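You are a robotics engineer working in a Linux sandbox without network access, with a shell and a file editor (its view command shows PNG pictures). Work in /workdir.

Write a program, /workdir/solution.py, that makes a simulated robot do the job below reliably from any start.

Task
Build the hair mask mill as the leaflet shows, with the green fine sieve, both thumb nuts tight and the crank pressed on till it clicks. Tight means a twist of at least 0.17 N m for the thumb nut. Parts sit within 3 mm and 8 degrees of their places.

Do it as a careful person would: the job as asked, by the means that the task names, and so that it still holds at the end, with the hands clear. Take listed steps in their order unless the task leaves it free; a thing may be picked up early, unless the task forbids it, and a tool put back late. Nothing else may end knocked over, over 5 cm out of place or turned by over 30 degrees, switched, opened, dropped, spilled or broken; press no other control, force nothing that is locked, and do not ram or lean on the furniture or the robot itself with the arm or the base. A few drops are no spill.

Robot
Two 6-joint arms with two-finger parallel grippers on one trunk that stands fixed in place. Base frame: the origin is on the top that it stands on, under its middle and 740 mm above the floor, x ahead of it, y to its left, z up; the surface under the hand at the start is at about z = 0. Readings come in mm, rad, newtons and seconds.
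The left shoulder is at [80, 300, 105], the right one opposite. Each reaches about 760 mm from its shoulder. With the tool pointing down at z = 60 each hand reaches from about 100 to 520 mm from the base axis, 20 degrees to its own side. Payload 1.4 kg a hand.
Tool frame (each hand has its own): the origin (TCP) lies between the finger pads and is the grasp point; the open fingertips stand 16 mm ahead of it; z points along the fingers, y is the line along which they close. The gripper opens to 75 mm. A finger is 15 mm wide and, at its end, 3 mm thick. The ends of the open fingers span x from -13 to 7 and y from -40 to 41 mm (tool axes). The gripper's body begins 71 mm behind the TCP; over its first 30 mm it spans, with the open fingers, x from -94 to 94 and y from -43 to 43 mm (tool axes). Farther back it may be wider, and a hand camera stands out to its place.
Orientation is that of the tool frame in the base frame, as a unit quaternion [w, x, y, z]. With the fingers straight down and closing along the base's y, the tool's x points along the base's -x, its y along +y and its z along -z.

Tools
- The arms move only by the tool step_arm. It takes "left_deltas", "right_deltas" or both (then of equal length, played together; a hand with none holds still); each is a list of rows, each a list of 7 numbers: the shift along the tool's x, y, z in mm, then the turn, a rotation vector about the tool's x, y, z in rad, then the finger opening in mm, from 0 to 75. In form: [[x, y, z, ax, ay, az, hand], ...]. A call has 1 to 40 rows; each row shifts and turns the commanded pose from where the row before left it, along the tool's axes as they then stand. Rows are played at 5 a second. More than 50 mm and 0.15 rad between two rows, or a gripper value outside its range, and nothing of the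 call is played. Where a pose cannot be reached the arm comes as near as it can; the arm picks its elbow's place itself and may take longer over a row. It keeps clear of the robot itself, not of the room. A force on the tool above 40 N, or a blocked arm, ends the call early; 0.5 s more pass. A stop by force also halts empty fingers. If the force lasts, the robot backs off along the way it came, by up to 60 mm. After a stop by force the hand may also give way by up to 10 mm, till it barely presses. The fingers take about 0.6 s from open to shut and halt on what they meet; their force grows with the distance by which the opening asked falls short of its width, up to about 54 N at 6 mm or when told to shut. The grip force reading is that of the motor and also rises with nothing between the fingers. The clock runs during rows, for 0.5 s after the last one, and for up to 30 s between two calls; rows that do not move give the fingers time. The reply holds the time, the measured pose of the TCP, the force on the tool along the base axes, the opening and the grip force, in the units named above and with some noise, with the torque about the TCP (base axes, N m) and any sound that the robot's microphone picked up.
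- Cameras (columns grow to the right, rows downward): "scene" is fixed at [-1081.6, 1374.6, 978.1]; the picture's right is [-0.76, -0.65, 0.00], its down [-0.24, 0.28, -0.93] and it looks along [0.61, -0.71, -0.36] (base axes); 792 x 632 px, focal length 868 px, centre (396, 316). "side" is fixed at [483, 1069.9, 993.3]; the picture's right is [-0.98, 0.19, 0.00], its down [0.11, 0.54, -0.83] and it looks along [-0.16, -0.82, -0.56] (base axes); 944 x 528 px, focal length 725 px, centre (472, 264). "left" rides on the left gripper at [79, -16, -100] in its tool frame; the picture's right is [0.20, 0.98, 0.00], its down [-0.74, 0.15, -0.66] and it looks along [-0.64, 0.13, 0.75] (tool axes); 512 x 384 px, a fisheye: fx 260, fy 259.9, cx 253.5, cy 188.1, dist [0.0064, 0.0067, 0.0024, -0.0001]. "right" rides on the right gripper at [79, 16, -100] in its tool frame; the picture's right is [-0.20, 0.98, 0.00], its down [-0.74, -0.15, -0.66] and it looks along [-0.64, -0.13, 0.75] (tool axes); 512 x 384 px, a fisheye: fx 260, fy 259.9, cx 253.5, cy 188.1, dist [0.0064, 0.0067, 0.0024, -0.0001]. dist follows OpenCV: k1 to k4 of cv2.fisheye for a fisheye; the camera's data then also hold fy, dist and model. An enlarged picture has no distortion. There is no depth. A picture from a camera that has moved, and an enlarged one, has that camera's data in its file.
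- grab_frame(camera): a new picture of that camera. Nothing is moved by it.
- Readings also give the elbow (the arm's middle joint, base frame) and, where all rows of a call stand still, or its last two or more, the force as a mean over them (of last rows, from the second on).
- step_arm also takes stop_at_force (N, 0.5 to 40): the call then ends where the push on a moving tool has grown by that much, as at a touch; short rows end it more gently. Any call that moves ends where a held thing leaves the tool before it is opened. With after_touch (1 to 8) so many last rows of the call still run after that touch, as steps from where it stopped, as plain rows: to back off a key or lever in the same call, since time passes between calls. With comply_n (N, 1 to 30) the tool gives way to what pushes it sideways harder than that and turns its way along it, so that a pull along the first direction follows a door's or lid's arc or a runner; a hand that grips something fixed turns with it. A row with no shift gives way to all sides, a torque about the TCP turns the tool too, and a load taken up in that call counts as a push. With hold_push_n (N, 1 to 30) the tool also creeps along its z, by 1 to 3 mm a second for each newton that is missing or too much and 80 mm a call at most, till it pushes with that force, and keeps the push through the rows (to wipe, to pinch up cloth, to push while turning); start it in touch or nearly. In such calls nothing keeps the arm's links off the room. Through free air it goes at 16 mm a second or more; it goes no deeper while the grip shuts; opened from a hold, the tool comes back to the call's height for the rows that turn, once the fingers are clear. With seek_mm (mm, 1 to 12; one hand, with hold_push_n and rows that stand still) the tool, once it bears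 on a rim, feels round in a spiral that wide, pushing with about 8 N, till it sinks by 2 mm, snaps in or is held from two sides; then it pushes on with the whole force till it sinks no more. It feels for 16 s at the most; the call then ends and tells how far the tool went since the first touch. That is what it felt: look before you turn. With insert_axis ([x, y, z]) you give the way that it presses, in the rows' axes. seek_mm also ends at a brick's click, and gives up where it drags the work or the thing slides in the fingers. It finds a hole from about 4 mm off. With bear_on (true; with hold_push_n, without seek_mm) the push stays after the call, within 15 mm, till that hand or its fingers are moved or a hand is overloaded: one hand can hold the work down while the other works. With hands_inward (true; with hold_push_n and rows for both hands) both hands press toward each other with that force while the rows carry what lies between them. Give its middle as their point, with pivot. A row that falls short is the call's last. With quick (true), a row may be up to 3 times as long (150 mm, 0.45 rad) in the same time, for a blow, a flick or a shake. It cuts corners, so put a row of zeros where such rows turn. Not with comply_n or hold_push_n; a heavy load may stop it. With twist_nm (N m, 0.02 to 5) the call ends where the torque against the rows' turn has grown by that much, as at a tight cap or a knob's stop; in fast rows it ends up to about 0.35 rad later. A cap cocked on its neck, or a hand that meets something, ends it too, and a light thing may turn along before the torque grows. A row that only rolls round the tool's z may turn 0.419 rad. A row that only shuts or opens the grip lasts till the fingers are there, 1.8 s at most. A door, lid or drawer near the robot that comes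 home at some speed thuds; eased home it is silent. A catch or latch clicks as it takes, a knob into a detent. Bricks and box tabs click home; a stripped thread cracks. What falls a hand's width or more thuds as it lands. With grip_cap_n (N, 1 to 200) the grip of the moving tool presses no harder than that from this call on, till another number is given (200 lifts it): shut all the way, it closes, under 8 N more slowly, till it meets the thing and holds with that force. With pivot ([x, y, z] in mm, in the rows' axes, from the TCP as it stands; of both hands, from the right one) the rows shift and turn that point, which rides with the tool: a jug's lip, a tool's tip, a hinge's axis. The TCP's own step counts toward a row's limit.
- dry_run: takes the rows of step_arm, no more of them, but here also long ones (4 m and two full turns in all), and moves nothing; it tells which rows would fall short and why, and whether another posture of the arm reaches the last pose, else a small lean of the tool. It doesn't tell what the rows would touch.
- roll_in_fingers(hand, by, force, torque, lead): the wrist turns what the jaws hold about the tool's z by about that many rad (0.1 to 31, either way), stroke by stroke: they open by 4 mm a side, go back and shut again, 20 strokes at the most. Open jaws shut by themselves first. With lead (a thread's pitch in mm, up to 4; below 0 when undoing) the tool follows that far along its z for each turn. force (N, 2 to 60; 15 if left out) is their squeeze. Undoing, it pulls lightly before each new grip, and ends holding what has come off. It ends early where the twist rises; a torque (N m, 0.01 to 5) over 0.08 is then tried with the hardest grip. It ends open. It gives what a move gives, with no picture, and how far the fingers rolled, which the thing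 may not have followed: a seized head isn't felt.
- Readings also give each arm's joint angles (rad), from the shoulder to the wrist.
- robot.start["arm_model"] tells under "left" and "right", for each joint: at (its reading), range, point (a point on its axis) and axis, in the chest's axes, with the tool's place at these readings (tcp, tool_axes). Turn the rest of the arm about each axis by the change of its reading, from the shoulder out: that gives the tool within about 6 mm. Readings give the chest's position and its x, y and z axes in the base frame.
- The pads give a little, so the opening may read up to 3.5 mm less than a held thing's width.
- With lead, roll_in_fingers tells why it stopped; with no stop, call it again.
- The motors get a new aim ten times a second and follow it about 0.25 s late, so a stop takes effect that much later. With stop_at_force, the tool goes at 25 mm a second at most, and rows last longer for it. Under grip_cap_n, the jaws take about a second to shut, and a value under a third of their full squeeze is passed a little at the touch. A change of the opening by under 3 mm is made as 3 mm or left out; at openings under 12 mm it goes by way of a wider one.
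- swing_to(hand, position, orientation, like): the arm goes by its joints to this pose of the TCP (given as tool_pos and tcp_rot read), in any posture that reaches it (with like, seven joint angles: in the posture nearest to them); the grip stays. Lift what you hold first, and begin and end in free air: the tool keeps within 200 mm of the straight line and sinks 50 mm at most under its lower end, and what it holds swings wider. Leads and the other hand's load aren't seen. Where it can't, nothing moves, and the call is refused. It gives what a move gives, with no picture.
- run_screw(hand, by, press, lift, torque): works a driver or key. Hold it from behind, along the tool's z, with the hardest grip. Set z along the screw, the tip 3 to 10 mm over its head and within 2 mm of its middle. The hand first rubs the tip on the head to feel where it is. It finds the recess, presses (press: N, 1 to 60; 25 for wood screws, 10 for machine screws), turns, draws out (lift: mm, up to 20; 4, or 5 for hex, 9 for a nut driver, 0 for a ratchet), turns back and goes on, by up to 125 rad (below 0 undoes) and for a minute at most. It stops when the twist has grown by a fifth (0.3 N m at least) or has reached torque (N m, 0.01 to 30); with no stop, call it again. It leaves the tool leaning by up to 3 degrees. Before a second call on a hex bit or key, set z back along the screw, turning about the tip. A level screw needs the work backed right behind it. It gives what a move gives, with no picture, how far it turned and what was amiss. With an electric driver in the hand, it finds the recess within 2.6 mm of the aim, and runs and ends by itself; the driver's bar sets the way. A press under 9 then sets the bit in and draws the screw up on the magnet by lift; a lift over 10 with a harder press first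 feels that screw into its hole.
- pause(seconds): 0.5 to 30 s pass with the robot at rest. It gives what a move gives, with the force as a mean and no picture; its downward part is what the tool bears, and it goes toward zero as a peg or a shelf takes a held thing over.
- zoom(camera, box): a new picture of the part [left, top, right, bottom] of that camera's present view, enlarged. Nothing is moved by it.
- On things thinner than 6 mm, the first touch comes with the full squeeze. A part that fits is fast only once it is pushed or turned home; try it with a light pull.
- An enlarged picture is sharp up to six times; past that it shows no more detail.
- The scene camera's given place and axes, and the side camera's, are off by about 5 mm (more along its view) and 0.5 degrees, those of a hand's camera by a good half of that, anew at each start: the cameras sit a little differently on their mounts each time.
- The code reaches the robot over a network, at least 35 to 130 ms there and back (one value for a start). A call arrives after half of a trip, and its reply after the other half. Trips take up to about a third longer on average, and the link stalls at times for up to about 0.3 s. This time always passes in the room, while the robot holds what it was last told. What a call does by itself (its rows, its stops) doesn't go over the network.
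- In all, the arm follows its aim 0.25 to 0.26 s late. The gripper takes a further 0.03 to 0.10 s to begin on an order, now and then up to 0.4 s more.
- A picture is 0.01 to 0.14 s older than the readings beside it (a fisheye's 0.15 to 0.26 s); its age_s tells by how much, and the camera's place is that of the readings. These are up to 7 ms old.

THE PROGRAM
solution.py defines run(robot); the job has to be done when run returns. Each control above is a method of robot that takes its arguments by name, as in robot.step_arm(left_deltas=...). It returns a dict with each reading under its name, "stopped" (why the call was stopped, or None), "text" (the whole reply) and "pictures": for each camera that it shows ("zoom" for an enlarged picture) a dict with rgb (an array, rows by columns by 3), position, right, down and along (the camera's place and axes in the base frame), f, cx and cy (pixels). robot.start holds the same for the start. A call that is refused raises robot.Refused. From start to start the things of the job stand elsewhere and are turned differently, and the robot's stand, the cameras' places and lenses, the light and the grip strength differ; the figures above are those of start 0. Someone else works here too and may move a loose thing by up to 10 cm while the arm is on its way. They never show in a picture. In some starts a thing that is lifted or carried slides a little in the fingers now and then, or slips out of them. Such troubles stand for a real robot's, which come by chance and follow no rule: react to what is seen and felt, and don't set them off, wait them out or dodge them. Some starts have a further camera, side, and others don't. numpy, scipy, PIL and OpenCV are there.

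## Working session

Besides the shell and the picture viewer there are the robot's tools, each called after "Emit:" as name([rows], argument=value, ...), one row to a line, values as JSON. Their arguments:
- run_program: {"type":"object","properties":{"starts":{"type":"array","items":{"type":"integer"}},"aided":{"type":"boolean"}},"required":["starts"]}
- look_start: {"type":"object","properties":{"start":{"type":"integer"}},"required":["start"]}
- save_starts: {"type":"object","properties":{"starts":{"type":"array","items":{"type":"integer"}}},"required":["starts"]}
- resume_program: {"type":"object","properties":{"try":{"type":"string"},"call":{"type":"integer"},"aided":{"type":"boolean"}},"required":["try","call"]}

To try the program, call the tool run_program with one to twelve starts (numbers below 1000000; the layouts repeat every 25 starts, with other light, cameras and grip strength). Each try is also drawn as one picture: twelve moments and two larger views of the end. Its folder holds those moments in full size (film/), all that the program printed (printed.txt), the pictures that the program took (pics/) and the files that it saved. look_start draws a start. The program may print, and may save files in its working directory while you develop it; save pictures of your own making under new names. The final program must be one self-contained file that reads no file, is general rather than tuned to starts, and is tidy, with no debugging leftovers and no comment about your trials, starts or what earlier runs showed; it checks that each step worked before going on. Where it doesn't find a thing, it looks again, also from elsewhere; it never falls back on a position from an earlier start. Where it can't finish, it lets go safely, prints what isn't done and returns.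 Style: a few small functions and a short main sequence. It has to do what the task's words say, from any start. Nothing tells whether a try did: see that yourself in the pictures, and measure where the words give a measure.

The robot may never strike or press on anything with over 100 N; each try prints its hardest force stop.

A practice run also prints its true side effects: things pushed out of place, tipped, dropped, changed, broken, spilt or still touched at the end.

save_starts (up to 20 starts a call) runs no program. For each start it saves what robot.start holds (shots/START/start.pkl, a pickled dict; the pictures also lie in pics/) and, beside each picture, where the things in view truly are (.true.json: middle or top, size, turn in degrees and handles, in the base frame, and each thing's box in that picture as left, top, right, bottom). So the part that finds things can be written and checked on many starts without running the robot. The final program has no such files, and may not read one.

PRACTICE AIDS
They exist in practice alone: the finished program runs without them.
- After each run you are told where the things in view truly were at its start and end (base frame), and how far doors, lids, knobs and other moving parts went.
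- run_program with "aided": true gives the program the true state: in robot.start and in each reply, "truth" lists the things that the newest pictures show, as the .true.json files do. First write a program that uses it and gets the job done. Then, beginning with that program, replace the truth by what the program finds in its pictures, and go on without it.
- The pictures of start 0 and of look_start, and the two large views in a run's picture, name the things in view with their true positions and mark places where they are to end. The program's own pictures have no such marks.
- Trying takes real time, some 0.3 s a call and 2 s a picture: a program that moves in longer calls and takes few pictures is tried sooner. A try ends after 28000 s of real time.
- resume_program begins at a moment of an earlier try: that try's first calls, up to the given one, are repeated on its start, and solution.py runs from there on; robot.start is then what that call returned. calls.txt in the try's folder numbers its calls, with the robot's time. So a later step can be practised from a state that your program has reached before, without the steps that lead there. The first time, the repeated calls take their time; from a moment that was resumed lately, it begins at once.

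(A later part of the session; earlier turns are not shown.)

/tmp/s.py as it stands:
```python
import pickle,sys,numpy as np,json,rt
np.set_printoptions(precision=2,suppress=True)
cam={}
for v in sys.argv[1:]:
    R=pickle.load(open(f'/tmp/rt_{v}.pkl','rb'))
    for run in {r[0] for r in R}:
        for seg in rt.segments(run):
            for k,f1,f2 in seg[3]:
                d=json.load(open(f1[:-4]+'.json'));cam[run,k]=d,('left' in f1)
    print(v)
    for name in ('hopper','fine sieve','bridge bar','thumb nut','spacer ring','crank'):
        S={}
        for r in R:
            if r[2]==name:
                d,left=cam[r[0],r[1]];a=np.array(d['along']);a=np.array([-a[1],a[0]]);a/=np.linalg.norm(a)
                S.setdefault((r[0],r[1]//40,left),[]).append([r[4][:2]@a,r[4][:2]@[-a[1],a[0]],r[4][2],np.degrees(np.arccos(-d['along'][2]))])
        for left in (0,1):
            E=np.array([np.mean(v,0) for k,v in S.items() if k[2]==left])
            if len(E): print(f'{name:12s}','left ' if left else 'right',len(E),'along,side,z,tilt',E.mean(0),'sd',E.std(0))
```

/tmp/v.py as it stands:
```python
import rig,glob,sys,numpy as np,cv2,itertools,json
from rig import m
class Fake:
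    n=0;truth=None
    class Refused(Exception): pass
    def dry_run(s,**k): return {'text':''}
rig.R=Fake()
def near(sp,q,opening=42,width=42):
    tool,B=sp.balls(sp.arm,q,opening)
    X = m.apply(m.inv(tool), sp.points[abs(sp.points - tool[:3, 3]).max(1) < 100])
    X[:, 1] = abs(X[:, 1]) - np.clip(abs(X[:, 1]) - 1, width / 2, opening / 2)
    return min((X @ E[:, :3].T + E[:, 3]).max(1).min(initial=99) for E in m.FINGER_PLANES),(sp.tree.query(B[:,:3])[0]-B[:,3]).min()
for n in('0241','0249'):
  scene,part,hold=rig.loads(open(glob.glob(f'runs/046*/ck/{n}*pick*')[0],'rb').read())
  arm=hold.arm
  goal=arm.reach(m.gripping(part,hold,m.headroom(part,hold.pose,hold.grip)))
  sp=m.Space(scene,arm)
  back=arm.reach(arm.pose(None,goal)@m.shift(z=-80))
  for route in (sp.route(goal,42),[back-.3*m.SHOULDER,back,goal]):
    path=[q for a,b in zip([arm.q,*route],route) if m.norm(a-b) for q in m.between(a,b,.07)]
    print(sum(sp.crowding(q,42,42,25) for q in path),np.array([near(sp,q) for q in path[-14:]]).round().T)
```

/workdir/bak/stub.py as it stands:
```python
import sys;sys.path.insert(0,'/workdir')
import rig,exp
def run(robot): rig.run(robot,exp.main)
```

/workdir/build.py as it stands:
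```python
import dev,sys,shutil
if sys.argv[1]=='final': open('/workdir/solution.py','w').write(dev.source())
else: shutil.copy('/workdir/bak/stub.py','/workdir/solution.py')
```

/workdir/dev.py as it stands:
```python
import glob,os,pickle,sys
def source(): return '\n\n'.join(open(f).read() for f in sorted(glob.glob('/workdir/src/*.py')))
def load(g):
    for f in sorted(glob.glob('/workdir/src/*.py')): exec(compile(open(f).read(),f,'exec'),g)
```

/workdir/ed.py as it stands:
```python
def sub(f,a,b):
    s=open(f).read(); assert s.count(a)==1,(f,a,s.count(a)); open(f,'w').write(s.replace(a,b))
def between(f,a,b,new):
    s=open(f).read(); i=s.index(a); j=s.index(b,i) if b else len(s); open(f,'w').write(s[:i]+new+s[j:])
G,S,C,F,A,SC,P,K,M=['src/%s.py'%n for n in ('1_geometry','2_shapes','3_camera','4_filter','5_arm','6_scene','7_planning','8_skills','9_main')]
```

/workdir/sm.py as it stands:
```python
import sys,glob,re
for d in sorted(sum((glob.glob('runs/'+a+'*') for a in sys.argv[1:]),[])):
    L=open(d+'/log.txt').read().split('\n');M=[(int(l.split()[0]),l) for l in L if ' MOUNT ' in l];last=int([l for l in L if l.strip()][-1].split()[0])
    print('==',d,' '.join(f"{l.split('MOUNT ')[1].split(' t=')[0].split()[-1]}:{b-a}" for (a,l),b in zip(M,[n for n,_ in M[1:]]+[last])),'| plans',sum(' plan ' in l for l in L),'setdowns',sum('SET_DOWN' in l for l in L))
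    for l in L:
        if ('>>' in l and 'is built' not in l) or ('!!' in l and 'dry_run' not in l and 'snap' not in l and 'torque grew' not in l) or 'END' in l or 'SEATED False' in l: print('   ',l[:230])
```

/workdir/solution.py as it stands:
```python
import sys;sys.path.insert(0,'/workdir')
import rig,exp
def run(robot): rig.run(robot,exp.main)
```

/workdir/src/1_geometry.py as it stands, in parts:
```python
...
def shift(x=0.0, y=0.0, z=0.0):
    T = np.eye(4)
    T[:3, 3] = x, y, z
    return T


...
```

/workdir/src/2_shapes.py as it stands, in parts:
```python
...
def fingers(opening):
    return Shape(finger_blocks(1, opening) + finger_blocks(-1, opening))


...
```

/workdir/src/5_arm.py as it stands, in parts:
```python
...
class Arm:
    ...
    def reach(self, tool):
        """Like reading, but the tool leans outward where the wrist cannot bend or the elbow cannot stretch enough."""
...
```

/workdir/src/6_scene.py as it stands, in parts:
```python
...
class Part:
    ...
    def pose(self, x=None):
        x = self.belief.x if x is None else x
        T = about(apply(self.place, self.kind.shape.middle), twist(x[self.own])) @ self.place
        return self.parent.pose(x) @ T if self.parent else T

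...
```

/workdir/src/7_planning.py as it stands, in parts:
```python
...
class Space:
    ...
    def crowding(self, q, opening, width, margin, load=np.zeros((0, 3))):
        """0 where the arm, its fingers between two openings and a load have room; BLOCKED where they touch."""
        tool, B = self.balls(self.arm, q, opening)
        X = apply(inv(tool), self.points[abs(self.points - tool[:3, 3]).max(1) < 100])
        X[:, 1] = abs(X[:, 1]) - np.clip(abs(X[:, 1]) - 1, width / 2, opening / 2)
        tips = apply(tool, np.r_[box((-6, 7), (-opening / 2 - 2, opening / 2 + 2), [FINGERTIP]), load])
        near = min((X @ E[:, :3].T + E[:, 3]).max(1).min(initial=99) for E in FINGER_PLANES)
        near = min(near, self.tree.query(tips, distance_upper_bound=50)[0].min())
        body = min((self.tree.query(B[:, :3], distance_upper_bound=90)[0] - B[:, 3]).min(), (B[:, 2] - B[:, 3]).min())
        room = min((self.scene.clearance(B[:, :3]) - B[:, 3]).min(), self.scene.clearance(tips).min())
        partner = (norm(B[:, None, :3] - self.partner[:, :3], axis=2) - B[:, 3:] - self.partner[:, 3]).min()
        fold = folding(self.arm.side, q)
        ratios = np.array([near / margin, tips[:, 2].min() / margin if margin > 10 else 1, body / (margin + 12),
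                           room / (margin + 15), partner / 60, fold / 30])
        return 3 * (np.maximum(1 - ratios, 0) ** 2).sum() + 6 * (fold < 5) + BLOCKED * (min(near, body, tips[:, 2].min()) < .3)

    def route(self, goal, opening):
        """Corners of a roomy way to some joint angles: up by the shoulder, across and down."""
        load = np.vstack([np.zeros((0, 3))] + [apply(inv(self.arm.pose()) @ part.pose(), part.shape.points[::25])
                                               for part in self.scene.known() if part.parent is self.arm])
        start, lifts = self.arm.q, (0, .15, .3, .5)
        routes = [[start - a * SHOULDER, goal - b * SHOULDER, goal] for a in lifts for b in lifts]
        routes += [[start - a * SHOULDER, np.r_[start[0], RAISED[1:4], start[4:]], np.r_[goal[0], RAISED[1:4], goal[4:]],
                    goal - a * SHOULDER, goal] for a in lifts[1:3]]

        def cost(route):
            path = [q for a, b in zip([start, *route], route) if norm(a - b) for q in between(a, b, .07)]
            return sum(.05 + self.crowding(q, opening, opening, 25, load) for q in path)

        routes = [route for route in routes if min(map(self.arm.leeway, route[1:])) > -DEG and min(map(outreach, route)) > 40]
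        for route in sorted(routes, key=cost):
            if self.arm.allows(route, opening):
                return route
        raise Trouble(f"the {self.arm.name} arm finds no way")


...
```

```bash
cd /workdir && cat > /tmp/e.py <<'E'
from ed import *
sub(P,'''        return 3 * (np.maximum(1 - ratios, 0) ** 2).sum() + 6 * (fold < 5) + BLOCKED * (min(near, body, tips[:, 2].min()) < .3)
''','''        risk = 6 * (fold < 5) + 12 * (margin > 10 and near < 6) + BLOCKED * (min(near, body, tips[:, 2].min()) < .3)
        return 3 * (np.maximum(1 - ratios, 0) ** 2).sum() + risk
''')
sub(P,'''                    goal - a * SHOULDER, goal] for a in lifts[1:3]]
''','''                    goal - a * SHOULDER, goal] for a in lifts[1:3]]
        behind = self.arm.reach(self.arm.pose(None, goal) @ shift(z=-70))
        routes += [[start - a * SHOULDER, behind - .3 * SHOULDER, behind, goal] for a in lifts[1:3] if behind is not None]
''')
sub(P,'''up by the shoulder, across and down."""''','''up by the shoulder, across, and down or along the fingers."""''')
E
./r /tmp/e.py; ./r /tmp/v.py;  grep -v "route\|anchor\|False \[0.0\]\|obs\|follow" runs/046_start236/log.txt | cut -c1-200 | tail -50
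```

```text
52.471199160938774 [[ 55.  47.  45.  38.  34.  21.  11.  17.  17.  15.  13.  11.   7.   4.]
 [126. 119. 112.  97.  82.  69.  57.  47.  39.  32.  24.  17.  12.   9.]]
57.25933007505306 [[ 54.  49.  42.  39.  30.  16.  17.  18.  18.  15.  13.  11.   7.   4.]
 [125. 122. 107.  92.  78.  66.  55.  47.  39.  32.  24.  17.  12.   9.]]
64.12062439921056 [[ 48.  39.  34.  25.  10.   1.   6.   8.   6.   4.]
 [119. 103.  87.  70.  54.  40.  29.  20.  14.  15.]]
71.3883024525321 [[ 48.  46.  42.  37.  31.  22.  28.  27.  23.  19.  15.  13.   9.   4.]
 [121. 116. 103.  91.  81.  73.  66.  56.  46.  37.  29.  23.  18.  15.]]
   0 resumed ['stopped', 'text', 't', 'left_tool_pos', 'left_tcp_rot', 'left_wrist_force', 'left_torque', 'left_gripper_width', 'left_grip_force', 'left_joint angles', 'left_elbow', 'right_tool_pos', 
 225 RECOVER bridge bar true [372.0, -91.0, 19.0] y109.0 t0
 227  grip 0 -> 0.0 10.5
 229  grip 42 -> 42.3 0.0
 230 MOUNT bridge bar t=348 cpu=1 ([331.0, -106.0, 116.0], 30.0) ([331.0, -102.0, 70.0], -90.0)
 230  SEARCH bridge bar 
 239   find bridge bar True [373. -93.   8.] true [372.0, -91.0, 19.0] y109.0 t0 0.8s
 239  plan bridge bar right z[-0.16  0.39 -0.91] y[ 0.94  0.33 -0.02] at [373. -93.   8.] c9.2 -> right z[-0.    0.45 -0.89] y[ 1. -0. -0.] at [ 331. -104.  120.] c4.5 0.8s
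 241  PICK bridge bar true [372.0, -91.0, 19.0] y109.0 t0
 243      !! step_arm ['stopped in row 14 (right hand): the force on the tool passed its limit at 45 N (the readings are from after the stop); the commanded pose is now the measured one'] ['stops so f
 244     TROUBLE in send the right arm was stopped: stopped in row 14 (right hand): the force on the tool passed its limit at 45 N (the readings are from after the stop); the commanded pose is now the
 244  >> Trying again: the right arm was stopped: stopped in row 14 (right hand): the force on the tool passed its limit at 45 N (the readings are from after the stop); the commanded pose is now the m
 244  RECOVER bridge bar true [372.0, -91.0, 19.0] y109.0 t0
 246   grip 42 -> 41.8 0.1
 247  plan bridge bar right z[-0.21  0.55 -0.81] y[ 0.94  0.33 -0.02] at [373. -93.   8.] c14.8 -> right z[-0.    0.62 -0.79] y[ 1. -0. -0.] at [ 331. -104.  120.] c4.6 0.9s
 249  PICK bridge bar true [372.0, -91.0, 19.0] y109.0 t0
 253   find bridge bar True [371. -91.  15.] true [372.0, -91.0, 19.0] y109.0 t0 1.6s
 257   settle 1.27 -> 1.27 in 0
 259   grip 0 -> 23.2 32.1
 264  FIT_ON bridge bar true [418.0, -85.0, 35.0] y108.0 t1
 269   THREAD bridge bar true [331.0, -103.0, 161.0] y90.0 t2
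 276    settle 2.04 -> 0.70 in 5
 278    rel bridge bar [-0.4  2.1 34.1  1.4 -0.1  0.1] true [330.0, -102.0, 158.0] y90.0 t1
 282    rel bridge bar [ 4.5  1.3 33.8  3.3 -2.4  0.2] true [330.0, -97.0, 157.0] y90.0 t3
 286    settle 0.62 -> 0.62 in 0
 288    rel bridge bar [-1.4  1.2 35.3 -0.4  0.2 -0. ] true [330.0, -103.0, 159.0] y90.0 t3
 292    rel bridge bar [ 2.8 -0.2 30.5  2.  -1.6  0.1] true [331.0, -99.0, 154.0] y90.0 t2
 297    settle 1.24 -> 0.50 in 1
 299    rel bridge bar [-1.3 -0.  37.2 -1.2  0.1  0.1] true [331.0, -103.0, 161.0] y90.0 t4
 302    rel bridge bar [ 3.1 -1.  33.8  1.  -1.7  0.3] true [332.0, -98.0, 157.0] y90.0 t3
 307    settle 0.70 -> 0.70 in 0
 309    rel bridge bar [-1.3  3.7 35.9 -1.   0.1  0.3] true [328.0, -103.0, 160.0] y90.0 t4
 313    rel bridge bar [ 2.6  3.  33.2  1.  -1.5  0.4] true [329.0, -99.0, 157.0] y90.0 t2
 319    settle 1.48 -> 0.24 in 2
 321    rel bridge bar [ 0.3  1.5 35.5 -0.5 -0.  -0.3] true [330.0, -101.0, 159.0] y90.0 t3
 324    rel bridge bar [ 0.4 -0.  25.9  1.6  0.2 -0.3] true [332.0, -101.0, 149.0] y90.0 t1
 325   THREAD bridge bar true [331.0, -101.0, 150.0] y90.0 t2
 330    settle 1.16 -> 0.62 in 3
 333    settle 1.23 -> 0.79 in 1
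 335    rel bridge bar [-0.5 -0.  23.9  0.5  0.8 -0.2] true [331.0, -102.0, 148.0] y90.0 t2
 338    rel bridge bar [ 0.1 -0.4 15.   2.7  0.9 -0. ] true [332.0, -102.0, 138.0] y90.0 t0
 338  LOWER_HOME bridge bar true [332.0, -102.0, 138.0] y90.0 t0
 338   rel bridge bar [ 0.1 -0.4 15.   2.7  0.9 -0. ] true [332.0, -102.0, 138.0] y90.0 t0
 338   rel bridge bar [ 0.1 -0.4 15.   2.7  0.9 -0. ] true [332.0, -102.0, 138.0] y90.0 t0
 339   rel bridge bar [-0.3 -0.2  2.6 -0.4 -0.2 -0. ] true [331.0, -101.0, 126.0] y90.0 t3
 339   rel bridge bar [-0.3 -0.2  2.6 -0.4 -0.2 -0. ] true [331.0, -101.0, 126.0] y90.0 t3
 341   grip 42 -> 42.1 0.0
 345   SEATED True
 345   rel bridge bar [ 0.7 -0.1  0.2  0.  -0.2  0.3] true [331.0, -101.0, 125.0] y90.0 t0
 345 calls 345 pics 50 t 490 wall 367 cpu 44
```

```bash
cd /workdir && cp -r src bak/c14 && echo '{"skip":0,"keep":0}' > cfg.json; ./r build.py stub; df -h /workdir | tail -1
```

```text
/dev/vda        252G   16G   66G  20% /
```

Emit:
run_program(starts=[300,303,305,309,319,321,322,324,312,316], aided=true)

```text
start 300: the program ran to its end; ended at 1272 s after 791 calls; force stops 0; side effects: none; picture: runs/048_start300/film.png
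truly, at the start (base frame, mm): catch cup middle [164.0, -223.0, 29.0], turned 136.0 degrees; mill hopper middle [317.0, -454.0, 23.0], turned 9.0 degrees; fine sieve middle [154.0, -471.0, 13.0], turned 179.0 degrees; mill paddle middle [310.0, -587.0, 36.0], turned -100.0 degrees; bridge bar middle [432.0, -259.0, 5.0], turned -106.0 degrees; spacer ring middle [252.0, -605.0, 5.0], turned 46.0 degrees; thumb nut middle [375.0, 29.0, 7.0], turned -166.0 degrees; thumb nut middle [242.0, -226.0, 7.0], turned -104.0 degrees; crank middle [446.0, -52.0, 10.0], turned 73.0 degrees; green comb row middle [411.0, 269.0, 21.0], turned -90.0 degrees; blue comb row middle [411.0, 233.0, 21.0], turned -90.0 degrees; red comb row middle [411.0, 197.0, 21.0], turned -90.0 degrees; mill stand middle [331.0, -202.0, 70.0], turned -90.0 degrees; brush frame middle [423.0, 403.0, 4.0], turned 2.0 degrees; brush back middle [291.0, 212.0, 16.0], turned -90.0 degrees; yellow comb row middle [411.0, 161.0, 21.0], turned -90.0 degrees
truly, at the end (base frame, mm): catch cup middle [329.0, -202.0, 43.0], turned -157.0 degrees; mill hopper middle [330.0, -202.0, 97.0], turned -91.0 degrees; fine sieve middle [330.0, -202.0, 90.0], turned -88.0 degrees; mill paddle middle [332.0, -205.0, 116.0], turned 29.0 degrees; bridge bar middle [330.0, -203.0, 125.0], turned 89.0 degrees; spacer ring middle [330.0, -202.0, 134.0], turned 113.0 degrees; thumb nut middle [329.0, -262.0, 137.0], turned 115.0 degrees; thumb nut middle [331.0, -142.0, 137.0], turned -104.0 degrees; crank middle [330.0, -219.0, 159.0], turned -91.0 degrees; brush back middle [291.0, 212.0, 16.0], turned -90.0 degrees; brush cushion middle [283.0, 403.0, 6.0], turned -5.0 degrees; coarse sieve middle [266.0, -352.0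, 13.0], turned -90.0 degrees; mill stand middle [330.0, -202.0, 70.0], turned -91.0 degrees; green comb row middle [411.0, 269.0, 21.0], turned -90.0 degrees; blue comb row middle [411.0, 233.0, 21.0], turned -90.0 degrees; red comb row middle [411.0, 197.0, 21.0], turned -90.0 degrees
 791 >> The mill is built.
 791 calls 791 pics 248 t 1272 wall 1847 cpu 210

start 303: the program ran to its end; ended at 1198 s after 766 calls; force stops 0; side effects: none; picture: runs/048_start303/film.png
truly, at the start (base frame, mm): catch cup middle [125.0, -530.0, 29.0], turned 61.0 degrees; mill hopper middle [376.0, -555.0, 23.0], turned 88.0 degrees; fine sieve middle [120.0, -634.0, 13.0], turned -141.0 degrees; mill paddle middle [205.0, -341.0, 36.0], turned -87.0 degrees; bridge bar middle [471.0, -493.0, 5.0], turned 103.0 degrees; spacer ring middle [272.0, -549.0, 5.0], turned 75.0 degrees; thumb nut middle [326.0, -120.0, 7.0], turned -152.0 degrees; thumb nut middle [191.0, -248.0, 7.0], turned -158.0 degrees; crank middle [431.0, -156.0, 10.0], turned -138.0 degrees; brush frame middle [423.0, 303.0, 4.0], turned 2.0 degrees; mill stand middle [331.0, -302.0, 70.0], turned -90.0 degrees; brush cushion middle [283.0, 303.0, 6.0], turned -5.0 degrees; green comb row middle [411.0, 169.0, 21.0], turned -90.0 degrees; blue comb row middle [411.0, 133.0, 21.0], turned -90.0 degrees; red comb row middle [411.0, 97.0, 21.0], turned -90.0 degrees; brush back middle [291.0, 112.0, 16.0], turned -90.0 degrees
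truly, at the end (base frame, mm): catch cup middle [328.0, -302.0, 43.0], turned -152.0 degrees; mill hopper middle [330.0, -302.0, 97.0], turned -91.0 degrees; fine sieve middle [330.0, -301.0, 90.0], turned -137.0 degrees; mill paddle middle [332.0, -305.0, 116.0], turned 29.0 degrees; bridge bar middle [330.0, -301.0, 125.0], turned -91.0 degrees; spacer ring middle [330.0, -301.0, 134.0], turned 122.0 degrees; thumb nut middle [331.0, -242.0, 137.0], turned 157.0 degrees; thumb nut middle [329.0, -362.0, 137.0], turned 1.0 degrees; crank middle [330.0, -319.0, 159.0], turned -92.0 degrees; brush cushion middle [283.0, 303.0, 6.0], turned -5.0 degrees; mill stand middle [330.0, -302.0, 70.0], turned -91.0 degrees; brush back middle [291.0, 112.0, 16.0], turned -90.0 degrees; coarse sieve middle [266.0, -452.0, 13.0], turned -90.0 degrees; brush frame middle [423.0, 303.0, 4.0], turned 2.0 degrees; green comb row middle [411.0, 169.0, 21.0], turned -90.0 degrees; blue comb row middle [411.0, 133.0, 21.0], turned -90.0 degrees
 766 >> The mill is built.
 766 calls 766 pics 236 t 1198 wall 1762 cpu 201

start 305: the program ran to its end; ended at 1461 s after 933 calls; force stops 0; side effects: none; picture: runs/048_start305/film.png
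truly, at the start (base frame, mm): catch cup middle [347.0, -347.0, 29.0], turned -127.0 degrees; mill hopper middle [28.0, -126.0, 23.0], turned -171.0 degrees; fine sieve middle [280.0, -197.0, 13.0], turned -53.0 degrees; mill paddle middle [155.0, -262.0, 36.0], turned -177.0 degrees; bridge bar middle [432.0, 11.0, 5.0], turned -101.0 degrees; spacer ring middle [360.0, -277.0, 5.0], turned 167.0 degrees; thumb nut middle [276.0, 233.0, 7.0], turned 24.0 degrees; thumb nut middle [186.0, 184.0, 7.0], turned 130.0 degrees; crank middle [432.0, 287.0, 10.0], turned -54.0 degrees; thumb screw middle [346.0, 348.0, 16.0], turned -90.0 degrees; yellow comb row middle [361.0, 411.0, 21.0], turned -90.0 degrees; red comb row middle [361.0, 447.0, 21.0], turned -90.0 degrees; blue comb row middle [361.0, 483.0, 21.0], turned -90.0 degrees; green comb row middle [361.0, 519.0, 21.0], turned -90.0 degrees; brush back middle [241.0, 462.0, 16.0], turned -90.0 degrees; leaflet middle [583.0, -72.0, 133.0], turned -90.0 degrees
truly, at the end (base frame, mm): catch cup middle [277.0, 50.0, 43.0], turned -59.0 degrees; mill hopper middle [278.0, 49.0, 97.0], turned -94.0 degrees; fine sieve middle [277.0, 50.0, 90.0], turned -31.0 degrees; mill paddle middle [273.0, 51.0, 116.0], turned -96.0 degrees; bridge bar middle [277.0, 51.0, 125.0], turned 86.0 degrees; spacer ring middle [276.0, 51.0, 134.0], turned 169.0 degrees; thumb nut middle [272.0, -9.0, 137.0], turned -83.0 degrees; thumb nut middle [282.0, 110.0, 137.0], turned 71.0 degrees; crank middle [275.0, 33.0, 159.0], turned -97.0 degrees; thumb screw middle [347.0, 348.0, 16.0], turned -92.0 degrees; brush back middle [241.0, 462.0, 16.0], turned -90.0 degrees; yellow comb row middle [361.0, 411.0, 21.0], turned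 -90.0 degrees; coarse sieve middle [216.0, -102.0, 13.0], turned -90.0 degrees; red comb row middle [361.0, 447.0, 21.0], turned -90.0 degrees; blue comb row middle [361.0, 483.0, 21.0], turned -90.0 degrees; mill stand middle [277.0, 50.0, 70.0], turned -94.0 degrees
 246  >> Trying again: the right arm was stopped: stopped in row 10 (right hand): the held thing left the tool; the commanded pose is now the measured one.
 933 >> The mill is built.
 933 calls 933 pics 288 t 1461 wall 2036 cpu 238

start 309: the program ran to its end; ended at 1135 s after 743 calls; force stops 0; side effects: none; picture: runs/048_start309/film.png
truly, at the start (base frame, mm): catch cup middle [119.0, 0.0, 29.0], turned 74.0 degrees; mill hopper middle [251.0, -305.0, 23.0], turned -11.0 degrees; fine sieve middle [228.0, 107.0, 13.0], turned -73.0 degrees; mill paddle middle [409.0, -427.0, 36.0], turned 124.0 degrees; bridge bar middle [364.0, -27.0, 5.0], turned -101.0 degrees; spacer ring middle [312.0, -172.0, 5.0], turned -144.0 degrees; thumb nut middle [67.0, -142.0, 7.0], turned -130.0 degrees; thumb nut middle [193.0, 180.0, 7.0], turned -153.0 degrees; crank middle [304.0, 162.0, 10.0], turned 98.0 degrees; yellow comb row middle [311.0, 311.0, 21.0], turned -90.0 degrees; red comb row middle [311.0, 347.0, 21.0], turned -90.0 degrees; thumb screw middle [296.0, 248.0, 16.0], turned -90.0 degrees; blue comb row middle [311.0, 383.0, 21.0], turned -90.0 degrees; green comb row middle [311.0, 419.0, 21.0], turned -90.0 degrees; leaflet middle [534.0, 418.0, 133.0], turned -90.0 degrees; leaflet middle [506.0, -139.0, 133.0], turned -90.0 degrees
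truly, at the end (base frame, mm): catch cup middle [231.0, -53.0, 43.0], turned 85.0 degrees; mill hopper middle [231.0, -53.0, 97.0], turned 90.0 degrees; fine sieve middle [232.0, -53.0, 90.0], turned -69.0 degrees; mill paddle middle [233.0, -50.0, 116.0], turned 152.0 degrees; bridge bar middle [231.0, -52.0, 125.0], turned -90.0 degrees; spacer ring middle [231.0, -53.0, 134.0], turned -149.0 degrees; thumb nut middle [231.0, -112.0, 137.0], turned 74.0 degrees; thumb nut middle [232.0, 8.0, 137.0], turned -79.0 degrees; crank middle [231.0, -70.0, 159.0], turned -90.0 degrees; thumb screw middle [296.0, 248.0, 16.0], turned -90.0 degrees; yellow comb row middle [311.0, 311.0, 21.0], turned -90.0 degrees; brush back middle [191.0, 362.0, 16.0], turned -90.0 degrees; red comb row middle [311.0, 347.0, 21.0], turned -90.0 degrees; blue comb row middle [311.0, 383.0, 21.0], turned -90.0 degrees; green comb row middle [311.0, 419.0, 21.0], turned -90.0 degrees; coarse sieve middle [166.0, -202.0, 13.0], turned -90.0 degrees
 743 >> The mill is built.
 743 calls 743 pics 232 t 1135 wall 1730 cpu 191

start 319: the program ran to its end; ended at 1233 s after 802 calls; force stops 0; side effects: none; picture: runs/048_start319/film.png
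truly, at the start (base frame, mm): catch cup middle [340.0, -308.0, 29.0], turned 7.0 degrees; mill hopper middle [387.0, -456.0, 23.0], turned -25.0 degrees; fine sieve middle [199.0, -444.0, 13.0], turned -18.0 degrees; mill paddle middle [460.0, -232.0, 36.0], turned -100.0 degrees; bridge bar middle [238.0, -111.0, 5.0], turned 98.0 degrees; spacer ring middle [371.0, -237.0, 5.0], turned 78.0 degrees; thumb nut middle [242.0, 143.0, 7.0], turned -70.0 degrees; thumb nut middle [344.0, 114.0, 7.0], turned 57.0 degrees; crank middle [484.0, -42.0, 10.0], turned -73.0 degrees; red comb row middle [411.0, 297.0, 21.0], turned -90.0 degrees; yellow comb row middle [411.0, 261.0, 21.0], turned -90.0 degrees; blue comb row middle [411.0, 333.0, 21.0], turned -90.0 degrees; green comb row middle [411.0, 369.0, 21.0], turned -90.0 degrees; thumb screw middle [396.0, 198.0, 16.0], turned -90.0 degrees; brush back middle [291.0, 312.0, 16.0], turned -90.0 degrees; coarse sieve middle [266.0, -252.0, 13.0], turned -90.0 degrees
truly, at the end (base frame, mm): catch cup middle [331.0, -102.0, 43.0], turned 80.0 degrees; mill hopper middle [331.0, -102.0, 97.0], turned 90.0 degrees; fine sieve middle [332.0, -102.0, 90.0], turned 76.0 degrees; mill paddle middle [329.0, -102.0, 116.0], turned -90.0 degrees; bridge bar middle [331.0, -102.0, 125.0], turned -89.0 degrees; spacer ring middle [332.0, -102.0, 134.0], turned 49.0 degrees; thumb nut middle [331.0, -162.0, 137.0], turned -169.0 degrees; thumb nut middle [331.0, -42.0, 137.0], turned -4.0 degrees; crank middle [332.0, -120.0, 159.0], turned -90.0 degrees; brush back middle [291.0, 312.0, 16.0], turned -90.0 degrees; coarse sieve middle [266.0, -252.0, 13.0], turned -90.0 degrees; red comb row middle [411.0, 297.0,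 21.0], turned -90.0 degrees; thumb screw middle [396.0, 198.0, 16.0], turned -90.0 degrees; blue comb row middle [411.0, 333.0, 21.0], turned -90.0 degrees; yellow comb row middle [411.0, 261.0, 21.0], turned -90.0 degrees; green comb row middle [411.0, 369.0, 21.0], turned -90.0 degrees
 802 >> The mill is built.
 802 calls 802 pics 252 t 1233 wall 1864 cpu 205

start 321: the program ran to its end; ended at 1217 s after 728 calls; force stops 0; side effects: none; picture: runs/048_start321/film.png
truly, at the start (base frame, mm): catch cup middle [173.0, -539.0, 29.0], turned 103.0 degrees; mill hopper middle [351.0, -458.0, 23.0], turned -9.0 degrees; fine sieve middle [403.0, -610.0, 13.0], turned -122.0 degrees; mill paddle middle [296.0, -623.0, 36.0], turned -9.0 degrees; bridge bar middle [425.0, -238.0, 5.0], turned 92.0 degrees; spacer ring middle [473.0, -494.0, 5.0], turned -126.0 degrees; thumb nut middle [275.0, -48.0, 7.0], turned 178.0 degrees; thumb nut middle [541.0, -118.0, 7.0], turned 37.0 degrees; crank middle [217.0, -139.0, 10.0], turned -105.0 degrees; green comb row middle [411.0, 269.0, 21.0], turned -90.0 degrees; blue comb row middle [411.0, 233.0, 21.0], turned -90.0 degrees; red comb row middle [411.0, 197.0, 21.0], turned -90.0 degrees; brush frame middle [423.0, 403.0, 4.0], turned 2.0 degrees; brush back middle [291.0, 212.0, 16.0], turned -90.0 degrees; yellow comb row middle [411.0, 161.0, 21.0], turned -90.0 degrees; brush cushion middle [283.0, 403.0, 6.0], turned -5.0 degrees
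truly, at the end (base frame, mm): catch cup middle [330.0, -202.0, 43.0], turned -143.0 degrees; mill hopper middle [331.0, -202.0, 97.0], turned -90.0 degrees; fine sieve middle [331.0, -201.0, 90.0], turned 2.0 degrees; mill paddle middle [333.0, -199.0, 116.0], turned 150.0 degrees; bridge bar middle [331.0, -202.0, 125.0], turned -90.0 degrees; spacer ring middle [331.0, -201.0, 134.0], turned -123.0 degrees; thumb nut middle [331.0, -142.0, 137.0], turned 121.0 degrees; thumb nut middle [331.0, -262.0, 137.0], turned 122.0 degrees; crank middle [331.0, -219.0, 159.0], turned -90.0 degrees; coarse sieve middle [266.0, -352.0, 13.0], turned -90.0 degrees; brush back middle [291.0, 212.0, 16.0], turned -90.0 degrees; mill stand middle [331.0, -202.0, 70.0], turned -90.0 degrees; brush cushion middle [283.0, 403.0, 6.0], turned -5.0 degrees; green comb row middle [411.0, 269.0, 21.0], turned -90.0 degrees; blue comb row middle [411.0, 233.0, 21.0], turned -90.0 degrees; red comb row middle [411.0, 197.0, 21.0], turned -90.0 degrees
 728 >> The mill is built.
 728 calls 728 pics 234 t 1217 wall 1796 cpu 191

start 322: the program ran to its end; ended at 1288 s after 789 calls; force stops 0; side effects: none; picture: runs/048_start322/film.png
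truly, at the start (base frame, mm): catch cup middle [215.0, -436.0, 29.0], turned 176.0 degrees; mill hopper middle [291.0, -298.0, 23.0], turned -15.0 degrees; fine sieve middle [55.0, -477.0, 13.0], turned 107.0 degrees; mill paddle middle [80.0, -174.0, 36.0], turned 162.0 degrees; bridge bar middle [338.0, 66.0, 5.0], turned 147.0 degrees; spacer ring middle [382.0, -408.0, 5.0], turned -160.0 degrees; thumb nut middle [327.0, -61.0, 7.0], turned 177.0 degrees; thumb nut middle [216.0, 41.0, 7.0], turned -21.0 degrees; crank middle [105.0, 43.0, 10.0], turned 103.0 degrees; red comb row middle [311.0, 297.0, 21.0], turned -90.0 degrees; yellow comb row middle [311.0, 261.0, 21.0], turned -90.0 degrees; blue comb row middle [311.0, 333.0, 21.0], turned -90.0 degrees; leaflet middle [533.0, -222.0, 133.0], turned -90.0 degrees; leaflet middle [533.0, 368.0, 133.0], turned -90.0 degrees; green comb row middle [311.0, 369.0, 21.0], turned -90.0 degrees; thumb screw middle [296.0, 198.0, 16.0], turned -90.0 degrees
truly, at the end (base frame, mm): catch cup middle [230.0, -103.0, 43.0], turned -64.0 degrees; mill hopper middle [229.0, -103.0, 97.0], turned 89.0 degrees; fine sieve middle [230.0, -103.0, 90.0], turned -86.0 degrees; mill paddle middle [226.0, -102.0, 116.0], turned -93.0 degrees; bridge bar middle [230.0, -103.0, 125.0], turned 88.0 degrees; spacer ring middle [229.0, -103.0, 134.0], turned -178.0 degrees; thumb nut middle [231.0, -42.0, 137.0], turned -3.0 degrees; thumb nut middle [228.0, -162.0, 137.0], turned -45.0 degrees; crank middle [229.0, -120.0, 159.0], turned -93.0 degrees; brush back middle [191.0, 312.0, 16.0], turned -90.0 degrees; red comb row middle [311.0, 297.0, 21.0], turned -90.0 degrees; blue comb row middle [311.0, 333.0, 21.0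], turned -90.0 degrees; yellow comb row middle [311.0, 261.0, 21.0], turned -90.0 degrees; green comb row middle [311.0, 369.0, 21.0], turned -90.0 degrees; thumb screw middle [296.0, 198.0, 16.0], turned -90.0 degrees; coarse sieve middle [166.0, -252.0, 13.0], turned -90.0 degrees
  91  >> Trying again: the hopper is not where it was.
 789 >> The mill is built.
 789 calls 789 pics 238 t 1288 wall 1809 cpu 205

start 324: the program ran to its end; ended at 1245 s after 831 calls; force stops 0; side effects: none; picture: runs/048_start324/film.png
truly, at the start (base frame, mm): catch cup middle [358.0, -92.0, 29.0], turned -77.0 degrees; mill hopper middle [324.0, -252.0, 23.0], turned -26.0 degrees; fine sieve middle [80.0, -166.0, 13.0], turned 63.0 degrees; mill paddle middle [149.0, -333.0, 36.0], turned 57.0 degrees; bridge bar middle [399.0, 53.0, 5.0], turned 118.0 degrees; spacer ring middle [111.0, -45.0, 5.0], turned 27.0 degrees; thumb nut middle [262.0, 225.0, 7.0], turned 78.0 degrees; thumb nut middle [154.0, -9.0, 7.0], turned -107.0 degrees; crank middle [121.0, 108.0, 10.0], turned 108.0 degrees; thumb screw middle [346.0, 348.0, 16.0], turned -90.0 degrees; yellow comb row middle [361.0, 411.0, 21.0], turned -90.0 degrees; red comb row middle [361.0, 447.0, 21.0], turned -90.0 degrees; blue comb row middle [361.0, 483.0, 21.0], turned -90.0 degrees; green comb row middle [361.0, 519.0, 21.0], turned -90.0 degrees; brush back middle [241.0, 462.0, 16.0], turned -90.0 degrees; leaflet middle [583.0, 518.0, 133.0], turned -90.0 degrees
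truly, at the end (base frame, mm): catch cup middle [281.0, 48.0, 43.0], turned -68.0 degrees; mill hopper middle [281.0, 47.0, 97.0], turned 90.0 degrees; fine sieve middle [281.0, 47.0, 90.0], turned 169.0 degrees; mill paddle middle [282.0, 44.0, 116.0], turned 30.0 degrees; bridge bar middle [281.0, 47.0, 125.0], turned 90.0 degrees; spacer ring middle [281.0, 47.0, 134.0], turned 116.0 degrees; thumb nut middle [280.0, -12.0, 137.0], turned -34.0 degrees; thumb nut middle [281.0, 108.0, 137.0], turned -63.0 degrees; crank middle [281.0, 29.0, 159.0], turned -90.0 degrees; thumb screw middle [346.0, 348.0, 16.0], turned -90.0 degrees; yellow comb row middle [361.0, 411.0, 21.0], turned -90.0 degrees; brush back middle [241.0, 462.0, 16.0], turned -90.0 degrees; red comb row middle [361.0, 447.0, 21.0], turned -90.0 degrees; coarse sieve middle [216.0, -102.0, 13.0], turned -90.0 degrees; blue comb row middle [361.0, 483.0, 21.0], turned -90.0 degrees; mill stand middle [281.0, 48.0, 70.0], turned -90.0 degrees
 831 >> The mill is built.
 831 calls 831 pics 276 t 1245 wall 1878 cpu 228

start 312: the program ran to its end; ended at 1370 s after 913 calls; force stops 0; side effects: none; picture: runs/048_start312/film.png
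truly, at the start (base frame, mm): catch cup middle [236.0, -353.0, 29.0], turned 83.0 degrees; mill hopper middle [344.0, -197.0, 23.0], turned -17.0 degrees; fine sieve middle [126.0, -75.0, 13.0], turned -5.0 degrees; mill paddle middle [105.0, -172.0, 36.0], turned -171.0 degrees; bridge bar middle [225.0, 230.0, 5.0], turned 143.0 degrees; spacer ring middle [303.0, -343.0, 5.0], turned -136.0 degrees; thumb nut middle [428.0, 56.0, 7.0], turned -124.0 degrees; thumb nut middle [121.0, 35.0, 7.0], turned -78.0 degrees; crank middle [358.0, 232.0, 10.0], turned 168.0 degrees; thumb screw middle [346.0, 348.0, 16.0], turned -90.0 degrees; yellow comb row middle [361.0, 411.0, 21.0], turned -90.0 degrees; red comb row middle [361.0, 447.0, 21.0], turned -90.0 degrees; blue comb row middle [361.0, 483.0, 21.0], turned -90.0 degrees; leaflet middle [566.0, -119.0, 133.0], turned -91.0 degrees; green comb row middle [361.0, 519.0, 21.0], turned -90.0 degrees; brush back middle [241.0, 462.0, 16.0], turned -90.0 degrees
truly, at the end (base frame, mm): catch cup middle [281.0, 48.0, 43.0], turned -120.0 degrees; mill hopper middle [280.0, 49.0, 97.0], turned 90.0 degrees; fine sieve middle [280.0, 48.0, 90.0], turned 27.0 degrees; mill paddle middle [282.0, 44.0, 116.0], turned 30.0 degrees; bridge bar middle [281.0, 47.0, 125.0], turned 90.0 degrees; spacer ring middle [281.0, 48.0, 134.0], turned -119.0 degrees; thumb nut middle [281.0, 108.0, 137.0], turned 51.0 degrees; thumb nut middle [281.0, -12.0, 137.0], turned -86.0 degrees; crank middle [281.0, 30.0, 159.0], turned -90.0 degrees; thumb screw middle [347.0, 348.0, 16.0], turned -94.0 degrees; yellow comb row middle [361.0, 411.0, 21.0], turned -90.0 degrees; brush back middle [241.0, 462.0, 16.0], turned -90.0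 degrees; red comb row middle [361.0, 447.0, 21.0], turned -90.0 degrees; blue comb row middle [361.0, 483.0, 21.0], turned -90.0 degrees; coarse sieve middle [216.0, -102.0, 13.0], turned -90.0 degrees; mill stand middle [281.0, 48.0, 70.0], turned -90.0 degrees
 835  >> Trying again: the fingers missed the crank.
 846  >> Trying again: the crank is not where it was.
 913 >> The mill is built.
 913 calls 913 pics 284 t 1370 wall 1942 cpu 233

start 316: the program ran to its end; ended at 1342 s after 903 calls; force stops 0; side effects: none; picture: runs/048_start316/film.png
truly, at the start (base frame, mm): catch cup middle [441.0, 61.0, 29.0], turned -57.0 degrees; mill hopper middle [310.0, -305.0, 23.0], turned -3.0 degrees; fine sieve middle [355.0, -195.0, 13.0], turned -92.0 degrees; mill paddle middle [495.0, -441.0, 36.0], turned -118.0 degrees; bridge bar middle [171.0, 28.0, 5.0], turned -68.0 degrees; spacer ring middle [192.0, -238.0, 5.0], turned -31.0 degrees; thumb nut middle [496.0, -27.0, 7.0], turned 130.0 degrees; thumb nut middle [448.0, -33.0, 7.0], turned 157.0 degrees; crank middle [206.0, 162.0, 10.0], turned -70.0 degrees; yellow comb row middle [411.0, 311.0, 21.0], turned -90.0 degrees; thumb screw middle [396.0, 248.0, 16.0], turned -90.0 degrees; red comb row middle [411.0, 347.0, 21.0], turned -90.0 degrees; blue comb row middle [411.0, 383.0, 21.0], turned -90.0 degrees; green comb row middle [411.0, 419.0, 21.0], turned -90.0 degrees; brush back middle [291.0, 362.0, 16.0], turned -90.0 degrees; coarse sieve middle [266.0, -202.0, 13.0], turned -90.0 degrees
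truly, at the end (base frame, mm): catch cup middle [330.0, -52.0, 43.0], turned -88.0 degrees; mill hopper middle [332.0, -51.0, 97.0], turned 90.0 degrees; fine sieve middle [331.0, -51.0, 90.0], turned -70.0 degrees; mill paddle middle [328.0, -51.0, 116.0], turned -90.0 degrees; bridge bar middle [331.0, -51.0, 125.0], turned -90.0 degrees; spacer ring middle [331.0, -52.0, 134.0], turned 28.0 degrees; thumb nut middle [331.0, -112.0, 137.0], turned -118.0 degrees; thumb nut middle [331.0, 8.0, 137.0], turned 141.0 degrees; crank middle [331.0, -69.0, 159.0], turned -91.0 degrees; brush back middle [291.0, 362.0, 16.0], turned -90.0 degrees; coarse sieve middle [266.0, -202.0, 13.0], turned -90.0 degrees; thumb screw middle [396.0, 248.0, 16.0], turned -90.0 degrees; yellow comb row middle [411.0, 311.0, 21.0], turned -90.0 degrees; red comb row middle [411.0, 347.0, 21.0], turned -90.0 degrees; blue comb row middle [411.0, 383.0, 21.0], turned -90.0 degrees; green comb row middle [411.0, 419.0, 21.0], turned -90.0 degrees
 289  >> Trying again: the right arm was stopped: stopped in row 5 (right hand): the held thing left the tool; the commanded pose is now the measured one.
 845  >> Trying again: the left arm was stopped: stopped in row 5 (left hand): the held thing left the tool; the commanded pose is now the measured one.
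 903 >> The mill is built.
 903 calls 903 pics 262 t 1342 wall 1901 cpu 228
```

```bash
cd /workdir; ./r sm.py 048; grep -h "MOUNT" runs/048_start305/log.txt | cut -c1-200; grep -n "STROKE True\|FASTEN\|MOUNT" runs/048_start305/log.txt | cut -c1-140
```

```text
== runs/048_start300 cup:37 hopper:37 sieve:37 paddle:43 bar:48 nut:205 nut:202 ring:37 crank:101 | plans 11 setdowns 2
== runs/048_start303 cup:37 hopper:46 sieve:36 paddle:39 bar:49 nut:198 nut:201 ring:44 crank:72 | plans 10 setdowns 1
== runs/048_start305 cup:41 hopper:48 sieve:41 paddle:51 bar:169 nut:226 nut:196 ring:45 crank:72 | plans 13 setdowns 2
     245      !! step_arm ['heard: thud', 'stopped in row 10 (right hand): the held thing left the tool; the commanded pose is now the measured one'] ['heard', 'stopped in row 10 (right hand)']
     246  >> Trying again: the right arm was stopped: stopped in row 10 (right hand): the held thing left the tool; the commanded pose is now the measured one.
== runs/048_start309 cup:38 hopper:60 sieve:35 paddle:43 bar:47 nut:181 nut:186 ring:36 crank:73 | plans 11 setdowns 2
== runs/048_start312 cup:70 hopper:37 sieve:39 paddle:80 bar:75 nut:177 nut:252 ring:43 crank:96 | plans 15 setdowns 3
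     835  >> Trying again: the fingers missed the crank.
     846  >> Trying again: the crank is not where it was.
== runs/048_start316 cup:61 hopper:55 sieve:35 paddle:39 bar:40 nut:284 nut:220 ring:45 crank:80 | plans 12 setdowns 1
     288      !! step_arm ['stopped in row 5 (right hand): the held thing left the tool; the commanded pose is now the measured one'] ['stopped in row 5 (right hand)']
     289  >> Trying again: the right arm was stopped: stopped in row 5 (right hand): the held thing left the tool; the commanded pose is now the measured one.
     844      !! step_arm ['stopped in row 5 (left hand): the held thing left the tool; the commanded pose is now the measured one'] ['stopped in row 5 (left hand)']
     845  >> Trying again: the left arm was stopped: stopped in row 5 (left hand): the held thing left the tool; the commanded pose is now the measured one.
== runs/048_start319 cup:38 hopper:45 sieve:34 paddle:46 bar:50 nut:228 nut:178 ring:42 crank:97 | plans 11 setdowns 2
== runs/048_start321 cup:36 hopper:38 sieve:43 paddle:37 bar:50 nut:183 nut:189 ring:39 crank:69 | plans 10 setdowns 1
== runs/048_start322 cup:40 hopper:71 sieve:35 paddle:34 bar:65 nut:193 nut:191 ring:42 crank:74 | plans 11 setdowns 1
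      91  >> Trying again: the hopper is not where it was.
== runs/048_start324 cup:52 hopper:40 sieve:37 paddle:72 bar:70 nut:168 nut:232 ring:44 crank:72 | plans 11 setdowns 2
  44 MOUNT cup t=103 cpu=28 ([155.0, -262.0, 36.0], -177.0) ([281.0, 48.0, 70.0], -90.0)
  85 MOUNT hopper t=173 cpu=36 ([155.0, -262.0, 36.0], -177.0) ([281.0, 48.0, 70.0], -90.0)
 133 MOUNT fine sieve t=232 cpu=44 ([155.0, -262.0, 36.0], -177.0) ([281.0, 48.0, 70.0], -90.0)
 174 MOUNT paddle t=280 cpu=53 ([155.0, -262.0, 36.0], -177.0) ([281.0, 48.0, 70.0], -90.0)
 225 MOUNT bridge bar t=344 cpu=67 ([278.0, 47.0, 116.0], -88.0) ([281.0, 48.0, 70.0], -90.0)
 394 MOUNT thumb nut t=589 cpu=105 ([278.0, 49.0, 116.0], -87.0) ([281.0, 48.0, 70.0], -90.0)
 620 MOUNT thumb nut t=962 cpu=159 ([278.0, 49.0, 116.0], -87.0) ([281.0, 48.0, 70.0], -90.0)
 816 MOUNT spacer ring t=1302 cpu=201 ([274.0, 51.0, 116.0], -91.0) ([277.0, 50.0, 70.0], -94.0)
 861 MOUNT crank t=1360 cpu=220 ([273.0, 51.0, 116.0], -93.0) ([277.0, 50.0, 70.0], -94.0)
37:  44 MOUNT cup t=103 cpu=28 ([155.0, -262.0, 36.0], -177.0) ([281.0, 48.0, 70.0], -90.0)
85:  85 MOUNT hopper t=173 cpu=36 ([155.0, -262.0, 36.0], -177.0) ([281.0, 48.0, 70.0], -90.0)
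147: 133 MOUNT fine sieve t=232 cpu=44 ([155.0, -262.0, 36.0], -177.0) ([281.0, 48.0, 70.0], -90.0)
209: 174 MOUNT paddle t=280 cpu=53 ([155.0, -262.0, 36.0], -177.0) ([281.0, 48.0, 70.0], -90.0)
283: 225 MOUNT bridge bar t=344 cpu=67 ([278.0, 47.0, 116.0], -88.0) ([281.0, 48.0, 70.0], -90.0)
517: 394 MOUNT thumb nut t=589 cpu=105 ([278.0, 49.0, 116.0], -87.0) ([281.0, 48.0, 70.0], -90.0)
668: 473 FASTEN thumb nut true [281.0, 108.0, 143.0] y100.0 t0
898: 607  STROKE True 0
915: 617  STROKE True 2
918: 620 MOUNT thumb nut t=962 cpu=159 ([278.0, 49.0, 116.0], -87.0) ([281.0, 48.0, 70.0], -90.0)
995: 656 FASTEN thumb nut true [281.0, -12.0, 143.0] y-49.0 t0
1259: 801  STROKE True 0
1279: 813  STROKE True 2
1282: 816 MOUNT spacer ring t=1302 cpu=201 ([274.0, 51.0, 116.0], -91.0) ([277.0, 50.0, 70.0], -94.0)
1379: 861 MOUNT crank t=1360 cpu=220 ([273.0, 51.0, 116.0], -93.0) ([277.0, 50.0, 70.0], -94.0)
```

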